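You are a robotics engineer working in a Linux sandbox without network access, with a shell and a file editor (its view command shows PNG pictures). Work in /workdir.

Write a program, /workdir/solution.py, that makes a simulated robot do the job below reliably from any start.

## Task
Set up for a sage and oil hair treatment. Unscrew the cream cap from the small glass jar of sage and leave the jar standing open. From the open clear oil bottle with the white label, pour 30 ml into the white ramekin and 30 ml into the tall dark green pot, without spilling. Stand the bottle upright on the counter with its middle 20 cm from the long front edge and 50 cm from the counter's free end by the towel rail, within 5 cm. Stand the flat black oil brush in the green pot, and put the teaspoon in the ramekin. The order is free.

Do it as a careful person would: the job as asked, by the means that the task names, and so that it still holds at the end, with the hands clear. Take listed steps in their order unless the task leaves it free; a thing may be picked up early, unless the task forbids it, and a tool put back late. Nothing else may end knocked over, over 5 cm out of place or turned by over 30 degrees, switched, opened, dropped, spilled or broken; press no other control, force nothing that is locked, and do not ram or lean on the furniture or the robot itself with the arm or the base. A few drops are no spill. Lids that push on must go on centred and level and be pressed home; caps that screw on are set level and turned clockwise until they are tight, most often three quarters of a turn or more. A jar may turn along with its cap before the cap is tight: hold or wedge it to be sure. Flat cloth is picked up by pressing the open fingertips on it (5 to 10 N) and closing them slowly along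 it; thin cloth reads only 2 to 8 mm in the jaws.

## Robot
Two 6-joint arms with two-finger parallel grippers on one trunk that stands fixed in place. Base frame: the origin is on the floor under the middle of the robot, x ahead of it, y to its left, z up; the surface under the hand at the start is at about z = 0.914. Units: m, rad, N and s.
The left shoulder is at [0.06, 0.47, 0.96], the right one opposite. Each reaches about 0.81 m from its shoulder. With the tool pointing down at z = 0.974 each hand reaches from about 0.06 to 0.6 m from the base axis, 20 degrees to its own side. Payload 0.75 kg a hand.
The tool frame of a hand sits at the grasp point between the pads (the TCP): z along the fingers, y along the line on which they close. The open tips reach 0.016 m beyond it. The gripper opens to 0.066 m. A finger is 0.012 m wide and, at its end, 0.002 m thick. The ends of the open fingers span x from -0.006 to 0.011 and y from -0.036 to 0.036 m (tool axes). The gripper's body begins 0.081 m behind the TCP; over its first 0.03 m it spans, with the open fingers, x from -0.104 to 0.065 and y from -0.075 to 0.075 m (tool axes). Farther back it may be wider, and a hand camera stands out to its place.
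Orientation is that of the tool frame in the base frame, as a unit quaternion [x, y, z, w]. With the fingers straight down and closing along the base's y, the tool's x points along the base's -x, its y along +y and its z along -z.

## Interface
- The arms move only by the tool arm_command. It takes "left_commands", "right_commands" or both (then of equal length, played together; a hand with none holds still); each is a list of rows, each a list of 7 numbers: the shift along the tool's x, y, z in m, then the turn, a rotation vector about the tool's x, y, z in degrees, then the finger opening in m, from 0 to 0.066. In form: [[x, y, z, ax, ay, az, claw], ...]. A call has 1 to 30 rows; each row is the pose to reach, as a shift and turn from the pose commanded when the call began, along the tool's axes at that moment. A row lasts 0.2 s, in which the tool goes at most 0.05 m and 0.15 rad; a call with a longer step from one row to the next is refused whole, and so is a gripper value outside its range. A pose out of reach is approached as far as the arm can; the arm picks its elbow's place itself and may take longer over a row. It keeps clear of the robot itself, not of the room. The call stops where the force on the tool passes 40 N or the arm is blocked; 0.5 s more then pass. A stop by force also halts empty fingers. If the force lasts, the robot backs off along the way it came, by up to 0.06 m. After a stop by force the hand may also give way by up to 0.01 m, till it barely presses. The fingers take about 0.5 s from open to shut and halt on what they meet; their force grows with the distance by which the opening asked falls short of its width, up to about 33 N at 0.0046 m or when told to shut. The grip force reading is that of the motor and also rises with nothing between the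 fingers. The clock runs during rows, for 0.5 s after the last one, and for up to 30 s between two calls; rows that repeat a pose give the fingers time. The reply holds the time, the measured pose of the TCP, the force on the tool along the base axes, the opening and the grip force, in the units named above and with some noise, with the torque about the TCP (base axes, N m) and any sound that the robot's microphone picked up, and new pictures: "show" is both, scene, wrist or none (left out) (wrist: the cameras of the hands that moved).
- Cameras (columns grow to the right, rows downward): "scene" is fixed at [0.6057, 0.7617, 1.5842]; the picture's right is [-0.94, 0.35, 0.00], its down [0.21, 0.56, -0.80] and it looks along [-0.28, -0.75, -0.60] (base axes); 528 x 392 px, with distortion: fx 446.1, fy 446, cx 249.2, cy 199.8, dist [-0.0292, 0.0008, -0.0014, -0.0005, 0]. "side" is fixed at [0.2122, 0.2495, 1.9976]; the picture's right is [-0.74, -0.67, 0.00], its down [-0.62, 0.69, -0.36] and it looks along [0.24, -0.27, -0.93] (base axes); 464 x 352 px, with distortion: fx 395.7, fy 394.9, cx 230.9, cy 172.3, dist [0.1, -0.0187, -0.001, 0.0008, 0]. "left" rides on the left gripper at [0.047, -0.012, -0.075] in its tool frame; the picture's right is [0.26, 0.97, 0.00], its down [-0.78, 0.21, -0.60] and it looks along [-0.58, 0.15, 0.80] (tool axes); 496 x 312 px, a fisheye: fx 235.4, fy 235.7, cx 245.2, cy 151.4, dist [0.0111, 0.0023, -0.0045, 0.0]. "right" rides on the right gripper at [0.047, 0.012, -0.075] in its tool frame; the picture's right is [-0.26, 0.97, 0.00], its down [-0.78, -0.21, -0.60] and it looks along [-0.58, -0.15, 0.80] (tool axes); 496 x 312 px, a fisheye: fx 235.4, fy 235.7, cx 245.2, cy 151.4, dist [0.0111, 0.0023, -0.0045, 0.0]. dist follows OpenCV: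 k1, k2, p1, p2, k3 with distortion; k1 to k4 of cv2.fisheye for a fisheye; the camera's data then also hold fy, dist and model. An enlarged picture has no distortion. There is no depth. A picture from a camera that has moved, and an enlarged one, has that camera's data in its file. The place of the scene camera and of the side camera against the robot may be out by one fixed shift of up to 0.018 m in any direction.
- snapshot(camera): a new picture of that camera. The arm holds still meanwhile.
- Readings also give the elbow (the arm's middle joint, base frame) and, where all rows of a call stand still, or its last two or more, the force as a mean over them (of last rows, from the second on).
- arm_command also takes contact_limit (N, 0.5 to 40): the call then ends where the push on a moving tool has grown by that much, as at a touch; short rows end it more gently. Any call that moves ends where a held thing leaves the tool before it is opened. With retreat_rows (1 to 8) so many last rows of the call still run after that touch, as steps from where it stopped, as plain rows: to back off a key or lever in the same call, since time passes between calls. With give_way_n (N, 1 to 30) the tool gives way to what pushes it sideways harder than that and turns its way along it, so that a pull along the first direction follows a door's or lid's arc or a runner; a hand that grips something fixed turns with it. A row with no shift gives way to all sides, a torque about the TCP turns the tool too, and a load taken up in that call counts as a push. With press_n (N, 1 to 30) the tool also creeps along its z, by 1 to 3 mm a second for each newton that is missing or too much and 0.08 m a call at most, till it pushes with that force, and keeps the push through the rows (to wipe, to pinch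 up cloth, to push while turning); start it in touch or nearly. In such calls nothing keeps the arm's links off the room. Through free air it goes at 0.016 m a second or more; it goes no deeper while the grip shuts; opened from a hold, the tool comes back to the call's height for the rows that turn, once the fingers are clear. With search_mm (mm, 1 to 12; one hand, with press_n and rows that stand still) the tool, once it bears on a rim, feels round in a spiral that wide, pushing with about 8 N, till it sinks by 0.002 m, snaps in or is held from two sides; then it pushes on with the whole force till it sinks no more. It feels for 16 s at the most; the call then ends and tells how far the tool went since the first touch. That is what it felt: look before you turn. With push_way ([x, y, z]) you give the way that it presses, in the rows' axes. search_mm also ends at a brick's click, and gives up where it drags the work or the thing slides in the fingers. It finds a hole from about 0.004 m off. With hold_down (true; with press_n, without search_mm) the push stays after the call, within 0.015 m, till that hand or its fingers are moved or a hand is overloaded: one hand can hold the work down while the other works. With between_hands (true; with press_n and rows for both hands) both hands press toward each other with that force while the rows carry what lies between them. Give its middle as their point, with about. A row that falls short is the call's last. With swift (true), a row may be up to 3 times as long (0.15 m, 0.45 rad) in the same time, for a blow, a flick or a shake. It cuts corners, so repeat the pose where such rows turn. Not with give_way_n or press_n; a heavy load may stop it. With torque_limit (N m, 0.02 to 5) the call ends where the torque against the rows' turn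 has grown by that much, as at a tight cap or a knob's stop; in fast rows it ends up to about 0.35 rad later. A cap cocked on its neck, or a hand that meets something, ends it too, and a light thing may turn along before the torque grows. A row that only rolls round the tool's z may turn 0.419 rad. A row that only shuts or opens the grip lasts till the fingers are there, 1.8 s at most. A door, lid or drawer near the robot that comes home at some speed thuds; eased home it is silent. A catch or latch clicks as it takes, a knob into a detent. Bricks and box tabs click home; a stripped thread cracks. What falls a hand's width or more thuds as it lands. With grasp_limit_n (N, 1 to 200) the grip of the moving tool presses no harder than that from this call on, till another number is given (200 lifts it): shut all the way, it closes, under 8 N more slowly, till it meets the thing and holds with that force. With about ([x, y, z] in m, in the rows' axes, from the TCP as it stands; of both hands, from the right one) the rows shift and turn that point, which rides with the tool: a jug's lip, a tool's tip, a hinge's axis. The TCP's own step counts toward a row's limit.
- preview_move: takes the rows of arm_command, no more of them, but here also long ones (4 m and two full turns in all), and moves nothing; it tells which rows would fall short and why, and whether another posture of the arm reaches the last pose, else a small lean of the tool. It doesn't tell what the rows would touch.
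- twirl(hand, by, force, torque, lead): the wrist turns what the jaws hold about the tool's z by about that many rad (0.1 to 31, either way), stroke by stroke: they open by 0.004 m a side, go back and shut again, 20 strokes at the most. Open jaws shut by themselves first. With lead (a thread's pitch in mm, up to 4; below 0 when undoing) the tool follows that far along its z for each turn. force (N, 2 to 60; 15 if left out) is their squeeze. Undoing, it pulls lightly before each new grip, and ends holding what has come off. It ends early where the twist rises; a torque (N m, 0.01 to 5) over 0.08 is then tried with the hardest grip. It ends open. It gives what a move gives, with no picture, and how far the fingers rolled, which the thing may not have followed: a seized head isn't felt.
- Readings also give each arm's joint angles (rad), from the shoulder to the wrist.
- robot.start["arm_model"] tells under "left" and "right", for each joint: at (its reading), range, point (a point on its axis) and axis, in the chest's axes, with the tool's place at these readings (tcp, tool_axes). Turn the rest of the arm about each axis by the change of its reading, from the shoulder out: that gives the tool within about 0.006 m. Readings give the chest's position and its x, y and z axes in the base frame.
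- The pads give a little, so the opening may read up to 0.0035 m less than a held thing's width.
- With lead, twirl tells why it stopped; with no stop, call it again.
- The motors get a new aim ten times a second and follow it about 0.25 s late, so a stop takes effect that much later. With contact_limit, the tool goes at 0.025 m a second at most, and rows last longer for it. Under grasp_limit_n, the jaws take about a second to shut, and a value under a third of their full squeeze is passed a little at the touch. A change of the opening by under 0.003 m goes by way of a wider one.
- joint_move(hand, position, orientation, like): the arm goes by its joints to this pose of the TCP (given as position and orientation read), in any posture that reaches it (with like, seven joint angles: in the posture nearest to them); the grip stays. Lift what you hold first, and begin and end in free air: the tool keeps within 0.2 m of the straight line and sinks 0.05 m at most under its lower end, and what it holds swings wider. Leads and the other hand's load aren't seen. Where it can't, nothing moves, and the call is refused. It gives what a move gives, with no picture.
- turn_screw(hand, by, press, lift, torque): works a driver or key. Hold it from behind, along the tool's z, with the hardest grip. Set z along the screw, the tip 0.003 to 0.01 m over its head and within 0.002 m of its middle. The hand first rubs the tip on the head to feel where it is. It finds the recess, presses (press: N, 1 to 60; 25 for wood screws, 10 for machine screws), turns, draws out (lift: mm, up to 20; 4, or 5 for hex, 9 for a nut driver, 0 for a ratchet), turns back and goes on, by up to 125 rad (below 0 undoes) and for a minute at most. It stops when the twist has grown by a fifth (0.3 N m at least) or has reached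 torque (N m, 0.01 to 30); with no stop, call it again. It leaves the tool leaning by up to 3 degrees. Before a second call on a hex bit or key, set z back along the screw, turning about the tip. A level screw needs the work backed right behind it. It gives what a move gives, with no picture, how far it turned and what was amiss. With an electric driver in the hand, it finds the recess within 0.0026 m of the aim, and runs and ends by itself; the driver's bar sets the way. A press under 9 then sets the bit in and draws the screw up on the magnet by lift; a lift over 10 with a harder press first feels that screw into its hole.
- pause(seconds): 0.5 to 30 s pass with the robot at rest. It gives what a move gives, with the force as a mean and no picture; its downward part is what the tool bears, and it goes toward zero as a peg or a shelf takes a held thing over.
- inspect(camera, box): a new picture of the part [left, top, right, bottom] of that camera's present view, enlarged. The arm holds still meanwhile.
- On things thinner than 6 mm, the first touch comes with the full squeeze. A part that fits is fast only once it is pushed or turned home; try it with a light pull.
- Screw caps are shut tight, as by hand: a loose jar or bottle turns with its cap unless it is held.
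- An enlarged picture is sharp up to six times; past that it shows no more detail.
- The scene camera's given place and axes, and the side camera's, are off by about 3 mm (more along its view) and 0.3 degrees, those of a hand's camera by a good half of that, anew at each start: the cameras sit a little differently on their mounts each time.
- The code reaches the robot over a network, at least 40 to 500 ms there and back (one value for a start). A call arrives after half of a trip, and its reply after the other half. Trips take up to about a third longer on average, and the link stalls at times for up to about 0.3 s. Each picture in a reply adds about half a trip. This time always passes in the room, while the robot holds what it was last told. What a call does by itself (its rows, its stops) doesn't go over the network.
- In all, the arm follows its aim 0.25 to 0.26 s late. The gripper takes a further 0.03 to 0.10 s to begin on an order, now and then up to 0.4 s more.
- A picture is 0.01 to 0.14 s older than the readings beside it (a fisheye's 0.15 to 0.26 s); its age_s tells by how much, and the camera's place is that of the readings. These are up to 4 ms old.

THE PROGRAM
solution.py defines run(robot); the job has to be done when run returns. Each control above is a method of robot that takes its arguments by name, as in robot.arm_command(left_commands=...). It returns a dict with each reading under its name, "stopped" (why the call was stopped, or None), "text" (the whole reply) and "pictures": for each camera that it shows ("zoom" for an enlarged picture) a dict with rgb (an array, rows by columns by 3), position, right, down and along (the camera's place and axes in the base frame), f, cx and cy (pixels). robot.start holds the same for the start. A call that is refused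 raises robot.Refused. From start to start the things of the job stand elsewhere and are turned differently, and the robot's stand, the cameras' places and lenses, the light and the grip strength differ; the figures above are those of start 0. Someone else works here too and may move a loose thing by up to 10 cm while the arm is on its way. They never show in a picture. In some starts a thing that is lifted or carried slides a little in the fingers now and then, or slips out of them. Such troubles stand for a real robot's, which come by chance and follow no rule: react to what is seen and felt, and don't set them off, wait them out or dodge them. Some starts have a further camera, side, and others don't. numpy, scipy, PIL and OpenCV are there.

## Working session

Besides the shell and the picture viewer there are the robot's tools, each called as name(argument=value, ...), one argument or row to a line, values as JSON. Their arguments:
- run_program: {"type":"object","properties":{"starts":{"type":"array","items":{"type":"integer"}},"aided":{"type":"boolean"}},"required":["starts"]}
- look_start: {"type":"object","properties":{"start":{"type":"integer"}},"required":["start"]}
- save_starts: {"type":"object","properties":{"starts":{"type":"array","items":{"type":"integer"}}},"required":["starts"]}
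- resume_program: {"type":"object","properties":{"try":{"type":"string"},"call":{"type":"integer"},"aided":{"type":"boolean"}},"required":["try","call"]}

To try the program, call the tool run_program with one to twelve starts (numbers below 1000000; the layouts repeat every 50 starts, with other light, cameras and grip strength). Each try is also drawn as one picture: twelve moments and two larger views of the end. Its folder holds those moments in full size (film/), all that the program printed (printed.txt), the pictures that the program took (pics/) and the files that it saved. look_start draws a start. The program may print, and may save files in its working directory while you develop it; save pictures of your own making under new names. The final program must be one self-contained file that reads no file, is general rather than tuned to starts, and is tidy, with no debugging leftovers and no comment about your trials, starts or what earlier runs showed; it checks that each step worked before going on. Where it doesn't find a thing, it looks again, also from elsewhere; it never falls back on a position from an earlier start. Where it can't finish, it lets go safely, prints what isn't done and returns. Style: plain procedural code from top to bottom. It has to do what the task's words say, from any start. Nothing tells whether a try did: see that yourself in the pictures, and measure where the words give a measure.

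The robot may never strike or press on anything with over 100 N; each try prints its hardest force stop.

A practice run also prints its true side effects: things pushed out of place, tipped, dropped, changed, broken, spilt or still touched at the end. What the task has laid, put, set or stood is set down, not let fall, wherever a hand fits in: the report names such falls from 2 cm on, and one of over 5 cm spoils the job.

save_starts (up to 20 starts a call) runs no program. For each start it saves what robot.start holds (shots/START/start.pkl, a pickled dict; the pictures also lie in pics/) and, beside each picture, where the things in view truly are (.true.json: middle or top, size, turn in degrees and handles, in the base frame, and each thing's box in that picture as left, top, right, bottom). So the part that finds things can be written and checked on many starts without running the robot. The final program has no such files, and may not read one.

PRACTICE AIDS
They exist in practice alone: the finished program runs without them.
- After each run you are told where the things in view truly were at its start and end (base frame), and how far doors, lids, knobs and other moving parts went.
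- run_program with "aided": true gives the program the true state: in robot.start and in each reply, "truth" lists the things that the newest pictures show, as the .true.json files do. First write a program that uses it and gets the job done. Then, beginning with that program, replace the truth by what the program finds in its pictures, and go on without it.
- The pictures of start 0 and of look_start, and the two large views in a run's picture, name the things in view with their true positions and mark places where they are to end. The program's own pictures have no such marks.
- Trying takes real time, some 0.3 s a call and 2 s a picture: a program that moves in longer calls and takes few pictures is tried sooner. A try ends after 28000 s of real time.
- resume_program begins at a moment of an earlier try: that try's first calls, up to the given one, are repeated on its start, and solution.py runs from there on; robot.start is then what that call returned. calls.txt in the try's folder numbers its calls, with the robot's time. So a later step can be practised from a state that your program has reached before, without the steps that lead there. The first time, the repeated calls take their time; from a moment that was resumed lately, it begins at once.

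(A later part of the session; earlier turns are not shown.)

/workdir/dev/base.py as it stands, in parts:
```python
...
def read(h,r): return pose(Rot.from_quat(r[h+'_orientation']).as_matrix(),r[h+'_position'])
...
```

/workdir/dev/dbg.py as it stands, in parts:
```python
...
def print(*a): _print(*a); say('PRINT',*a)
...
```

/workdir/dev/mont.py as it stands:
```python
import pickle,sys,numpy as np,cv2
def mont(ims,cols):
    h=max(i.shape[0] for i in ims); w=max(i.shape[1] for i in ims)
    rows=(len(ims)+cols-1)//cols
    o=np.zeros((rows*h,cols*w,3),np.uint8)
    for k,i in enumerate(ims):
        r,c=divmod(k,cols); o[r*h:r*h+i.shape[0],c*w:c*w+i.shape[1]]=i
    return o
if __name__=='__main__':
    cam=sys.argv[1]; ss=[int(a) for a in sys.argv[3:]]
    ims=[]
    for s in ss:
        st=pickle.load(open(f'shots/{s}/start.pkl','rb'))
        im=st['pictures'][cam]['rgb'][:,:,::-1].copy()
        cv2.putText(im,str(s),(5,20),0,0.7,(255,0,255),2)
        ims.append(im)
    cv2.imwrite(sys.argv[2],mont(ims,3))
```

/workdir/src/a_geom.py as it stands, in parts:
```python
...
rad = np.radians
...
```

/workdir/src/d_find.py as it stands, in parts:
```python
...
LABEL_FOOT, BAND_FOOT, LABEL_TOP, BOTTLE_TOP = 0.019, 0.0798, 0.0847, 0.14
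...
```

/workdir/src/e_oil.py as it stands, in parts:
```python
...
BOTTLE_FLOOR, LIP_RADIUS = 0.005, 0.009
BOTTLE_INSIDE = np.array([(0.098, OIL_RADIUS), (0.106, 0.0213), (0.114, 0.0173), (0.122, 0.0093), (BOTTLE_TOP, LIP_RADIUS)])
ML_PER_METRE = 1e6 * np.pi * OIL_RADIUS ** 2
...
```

run_program(
  starts=[1,2,4,5],
  aided=true,
)

```text
start 1: the program ran to its end; ended at 620 s after 331 calls; force stops 0; side effects: none; picture: runs/010_start1/film.png
truly, at the start (base frame, m): sage jar middle [0.423, -0.34, 0.961], turned -13.0 degrees; coconut oil bottle middle [0.448, -0.15, 0.984], turned 50.0 degrees; oil dish middle [0.438, 0.004, 0.937], turned 14.0 degrees; brush pot middle [0.45, 0.11, 0.964], turned -180.0 degrees; counter front top [0.385, -0.45, 0.914], turned -180.0 degrees; oil brush middle [0.37, 0.242, 0.918], turned 132.0 degrees; teaspoon middle [0.331, -0.131, 0.921], turned 35.0 degrees; spice jar lid middle [0.423, -0.34, 1.005], turned -13.0 degrees; hair lock middle [0.71, -0.489, 1.208]; hair lock middle [0.71, -0.478, 1.212]; hair lock middle [0.71, -0.467, 1.217]; hair lock middle [0.71, -0.5, 1.213]; hair lock middle [0.71, -0.457, 1.224]; hair lock middle [0.71, -0.511, 1.213]; hair lock middle [0.71, -0.522, 1.214]; hair lock middle [0.71, -0.533, 1.218]
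truly, at the end (base frame, m): sage jar middle [0.427, -0.339, 0.961], turned -5.0 degrees; coconut oil bottle middle [0.475, -0.171, 0.984], turned 18.0 degrees; oil dish middle [0.438, 0.004, 0.937], turned 14.0 degrees; brush pot middle [0.45, 0.11, 0.964], turned 180.0 degrees; counter front top [0.385, -0.45, 0.914], turned -180.0 degrees; oil brush middle [0.473, 0.104, 1.013], turned 164.0 degrees; teaspoon middle [0.471, -0.006, 0.957], turned 160.0 degrees; spice jar lid middle [0.339, -0.17, 0.922], turned -67.0 degrees
truly, parts that move: black clip lever turns from 0 (shut) to 34 (open) degrees: -0 at the start, -0 to -0 on the way, -0 at the end; pink clip lever turns from 0 (shut) to 34 (open) degrees: -0 at the start, -0 to -0 on the way, -0 at the end; teal clip lever turns from 0 (shut) to 34 (open) degrees: -0 at the start, -0 to -0 on the way, -0 at the end; brown claw clip wing turns from 0 (shut) to 58 (open) degrees: -0 at the start, -0 to -0 on the way, -0 at the end; curling iron clamp turns from 0 (shut) to 24 (open) degrees: -0 at the start, -0 to -0 on the way, -0 at the end; curling iron dial turns from 0 (shut) to 240 (open) degrees: 0 at the start, 0 to 0 on the way, 0 at the end; top end chest drawer slides from 0 (shut) to 455 (open) mm: 0 at the start, 0 to 0 on the way, 0 at the end

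start 2: the program ran to its end; ended at 520 s after 318 calls; force stops 0; side effects: none; picture: runs/010_start2/film.png
truly, at the start (base frame, m): sage jar middle [0.409, -0.297, 0.961], turned 73.0 degrees; coconut oil bottle middle [0.44, -0.168, 0.984], turned 41.0 degrees; oil dish middle [0.459, -0.057, 0.937], turned 68.0 degrees; brush pot middle [0.47, 0.058, 0.964], turned -164.0 degrees; counter front top [0.385, -0.5, 0.914], turned -180.0 degrees; oil brush middle [0.464, 0.208, 0.918], turned -124.0 degrees; teaspoon middle [0.334, 0.041, 0.921], turned -111.0 degrees; spice jar lid middle [0.409, -0.297, 1.005], turned 73.0 degrees; pink clip lever middle [0.62, -0.35, 0.929], turned to -0.0 degrees (shut 0.0, open 34.0); elastic hair tie middle [0.634, -0.441, 0.916]; hair lock middle [0.71, -0.507, 1.224]; hair lock middle [0.71, -0.517, 1.217]; hair lock middle [0.71, -0.528, 1.212]; sectioning clip middle [0.62, -0.35, 0.922], turned -172.0 degrees; hair lock middle [0.71, -0.539, 1.208]; hair lock middle [0.71, -0.55, 1.213]
truly, at the end (base frame, m): sage jar middle [0.414, -0.296, 0.961], turned 74.0 degrees; coconut oil bottle middle [0.461, -0.217, 0.984], turned -11.0 degrees; oil dish middle [0.459, -0.057, 0.937], turned 68.0 degrees; brush pot middle [0.47, 0.058, 0.964], turned -164.0 degrees; counter front top [0.385, -0.5, 0.914], turned -180.0 degrees; oil brush middle [0.493, 0.061, 1.013], turned -172.0 degrees; teaspoon middle [0.484, -0.045, 0.955], turned -162.0 degrees; spice jar lid middle [0.321, -0.164, 0.922], turned -1.0 degrees
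truly, parts that move: pink clip lever turns from 0 (shut) to 34 (open) degrees: -0 at the start, -0 to -0 on the way, -0 at the end; black clip lever turns from 0 (shut) to 34 (open) degrees: -0 at the start, -0 to -0 on the way, -0 at the end; teal clip lever turns from 0 (shut) to 34 (open) degrees: -0 at the start, -0 to -0 on the way, -0 at the end; curling iron clamp turns from 0 (shut) to 24 (open) degrees: -0 at the start, -0 to -0 on the way, -0 at the end; curling iron dial turns from 0 (shut) to 240 (open) degrees: 0 at the start, 0 to 0 on the way, 0 at the end; second end chest drawer slides from 0 (shut) to 455 (open) mm: 0 at the start, 0 to 0 on the way, 0 at the end; brown claw clip wing turns from 0 (shut) to 58 (open) degrees: -0 at the start, -0 to -0 on the way, -0 at the end; top end chest drawer slides from 0 (shut) to 455 (open) mm: 0 at the start, 0 to 0 on the way, 0 at the end
While trying to stand the brush in the pot: the brush slipped out of the fingers.

start 4: the program ran to its end; ended at 668 s after 322 calls; force stops 3, the hardest at 40 N; side effects: none; picture: runs/010_start4/film.png
truly, at the start (base frame, m): sage jar middle [0.377, -0.299, 0.961], turned -143.0 degrees; coconut oil bottle middle [0.455, -0.175, 0.984], turned 130.0 degrees; oil dish middle [0.432, 0.026, 0.937], turned 87.0 degrees; brush pot middle [0.462, 0.188, 0.964], turned 85.0 degrees; counter front top [0.385, -0.4, 0.914], turned -180.0 degrees; oil brush middle [0.327, 0.282, 0.918], turned 1.0 degrees; teaspoon middle [0.302, -0.07, 0.921], turned 141.0 degrees; spice jar lid middle [0.377, -0.299, 1.005], turned -143.0 degrees; hair lock middle [0.71, -0.461, 1.213]; hair lock middle [0.71, -0.472, 1.214]; hair lock middle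 [0.71, -0.45, 1.213]; hair lock middle [0.71, -0.439, 1.208]; hair lock middle [0.71, -0.483, 1.218]; hair lock middle [0.71, -0.493, 1.222]; hair lock middle [0.71, -0.428, 1.212]; hair lock middle [0.71, -0.417, 1.217]
truly, at the end (base frame, m): sage jar middle [0.382, -0.297, 0.961], turned -146.0 degrees; coconut oil bottle middle [0.481, -0.122, 0.984], turned 123.0 degrees; oil dish middle [0.432, 0.026, 0.937], turned 87.0 degrees; brush pot middle [0.462, 0.188, 0.964], turned 85.0 degrees; counter front top [0.385, -0.4, 0.914], turned -180.0 degrees; oil brush middle [0.328, 0.285, 0.918], turned -2.0 degrees; teaspoon middle [0.466, 0.016, 0.957], turned 159.0 degrees; spice jar lid middle [0.374, -0.152, 0.922], turned 150.0 degrees
truly, parts that move: pink clip lever turns from 0 (shut) to 34 (open) degrees: -0 at the start, -0 to -0 on the way, -0 at the end; black clip lever turns from 0 (shut) to 34 (open) degrees: -0 at the start, -0 to -0 on the way, -0 at the end; teal clip lever turns from 0 (shut) to 34 (open) degrees: -0 at the start, -0 to -0 on the way, -0 at the end; brown claw clip wing turns from 0 (shut) to 58 (open) degrees: -0 at the start, -0 to -0 on the way, -0 at the end; curling iron clamp turns from 0 (shut) to 24 (open) degrees: -0 at the start, -0 to -0 on the way, -0 at the end; curling iron dial turns from 0 (shut) to 240 (open) degrees: 0 at the start, 0 to 0 on the way, 0 at the end; top end chest drawer slides from 0 (shut) to 455 (open) mm: 0 at the start, 0 to 0 on the way, 0 at the end
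While trying to stand the brush in the pot: the fingers missed the brush.
While trying to stand the brush in the pot: the fingers missed the brush.
While trying to stand the brush in the pot: the fingers missed the brush.
Not done: stand the brush in the pot.

start 5: the program ran to its end; ended at 812 s after 425 calls; force stops 0; side effects: none; picture: runs/010_start5/film.png
truly, at the start (base frame, m): sage jar middle [0.494, -0.121, 0.961], turned -63.0 degrees; coconut oil bottle middle [0.616, -0.177, 0.984], turned 71.0 degrees; oil dish middle [0.587, 0.095, 0.937], turned -82.0 degrees; brush pot middle [0.617, 0.229, 0.964], turned -66.0 degrees; counter front top [0.535, -0.35, 0.914], turned -180.0 degrees; oil brush middle [0.584, 0.345, 0.918], turned 159.0 degrees; teaspoon middle [0.484, 0.119, 0.921], turned -77.0 degrees; spice jar lid middle [0.494, -0.121, 1.005], turned -63.0 degrees
truly, at the end (base frame, m): sage jar middle [0.5, -0.115, 0.961], turned -64.0 degrees; coconut oil bottle middle [0.628, -0.073, 0.984], turned 122.0 degrees; oil dish middle [0.586, 0.097, 0.937], turned -83.0 degrees; brush pot middle [0.617, 0.23, 0.964], turned -68.0 degrees; counter front top [0.535, -0.35, 0.914], turned -180.0 degrees; oil brush middle [0.642, 0.23, 1.016], turned 177.0 degrees; teaspoon middle [0.605, 0.126, 0.957], turned -115.0 degrees; spice jar lid middle [0.519, -0.255, 0.922], turned -129.0 degrees
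truly, parts that move: pink clip lever turns from 0 (shut) to 34 (open) degrees: -0 at the start, -0 to -0 on the way, -0 at the end; black clip lever turns from 0 (shut) to 34 (open) degrees: -0 at the start, -0 to -0 on the way, -0 at the end; teal clip lever turns from 0 (shut) to 34 (open) degrees: -0 at the start, -0 to -0 on the way, -0 at the end; brown claw clip wing turns from 0 (shut) to 58 (open) degrees: -0 at the start, -0 to -0 on the way, -0 at the end; top end chest drawer slides from 0 (shut) to 455 (open) mm: 0 at the start, 0 to 0 on the way, 0 at the end; curling iron clamp turns from 0 (shut) to 24 (open) degrees: -0 at the start, -0 to -0 on the way, -0 at the end; curling iron dial turns from 0 (shut) to 240 (open) degrees: 0 at the start, 0 to 0 on the way, 0 at the end
While trying to stand the bottle at its place: the right hand has no room or reach.
While trying to stand the bottle at its place: the left hand has no room or reach.
```

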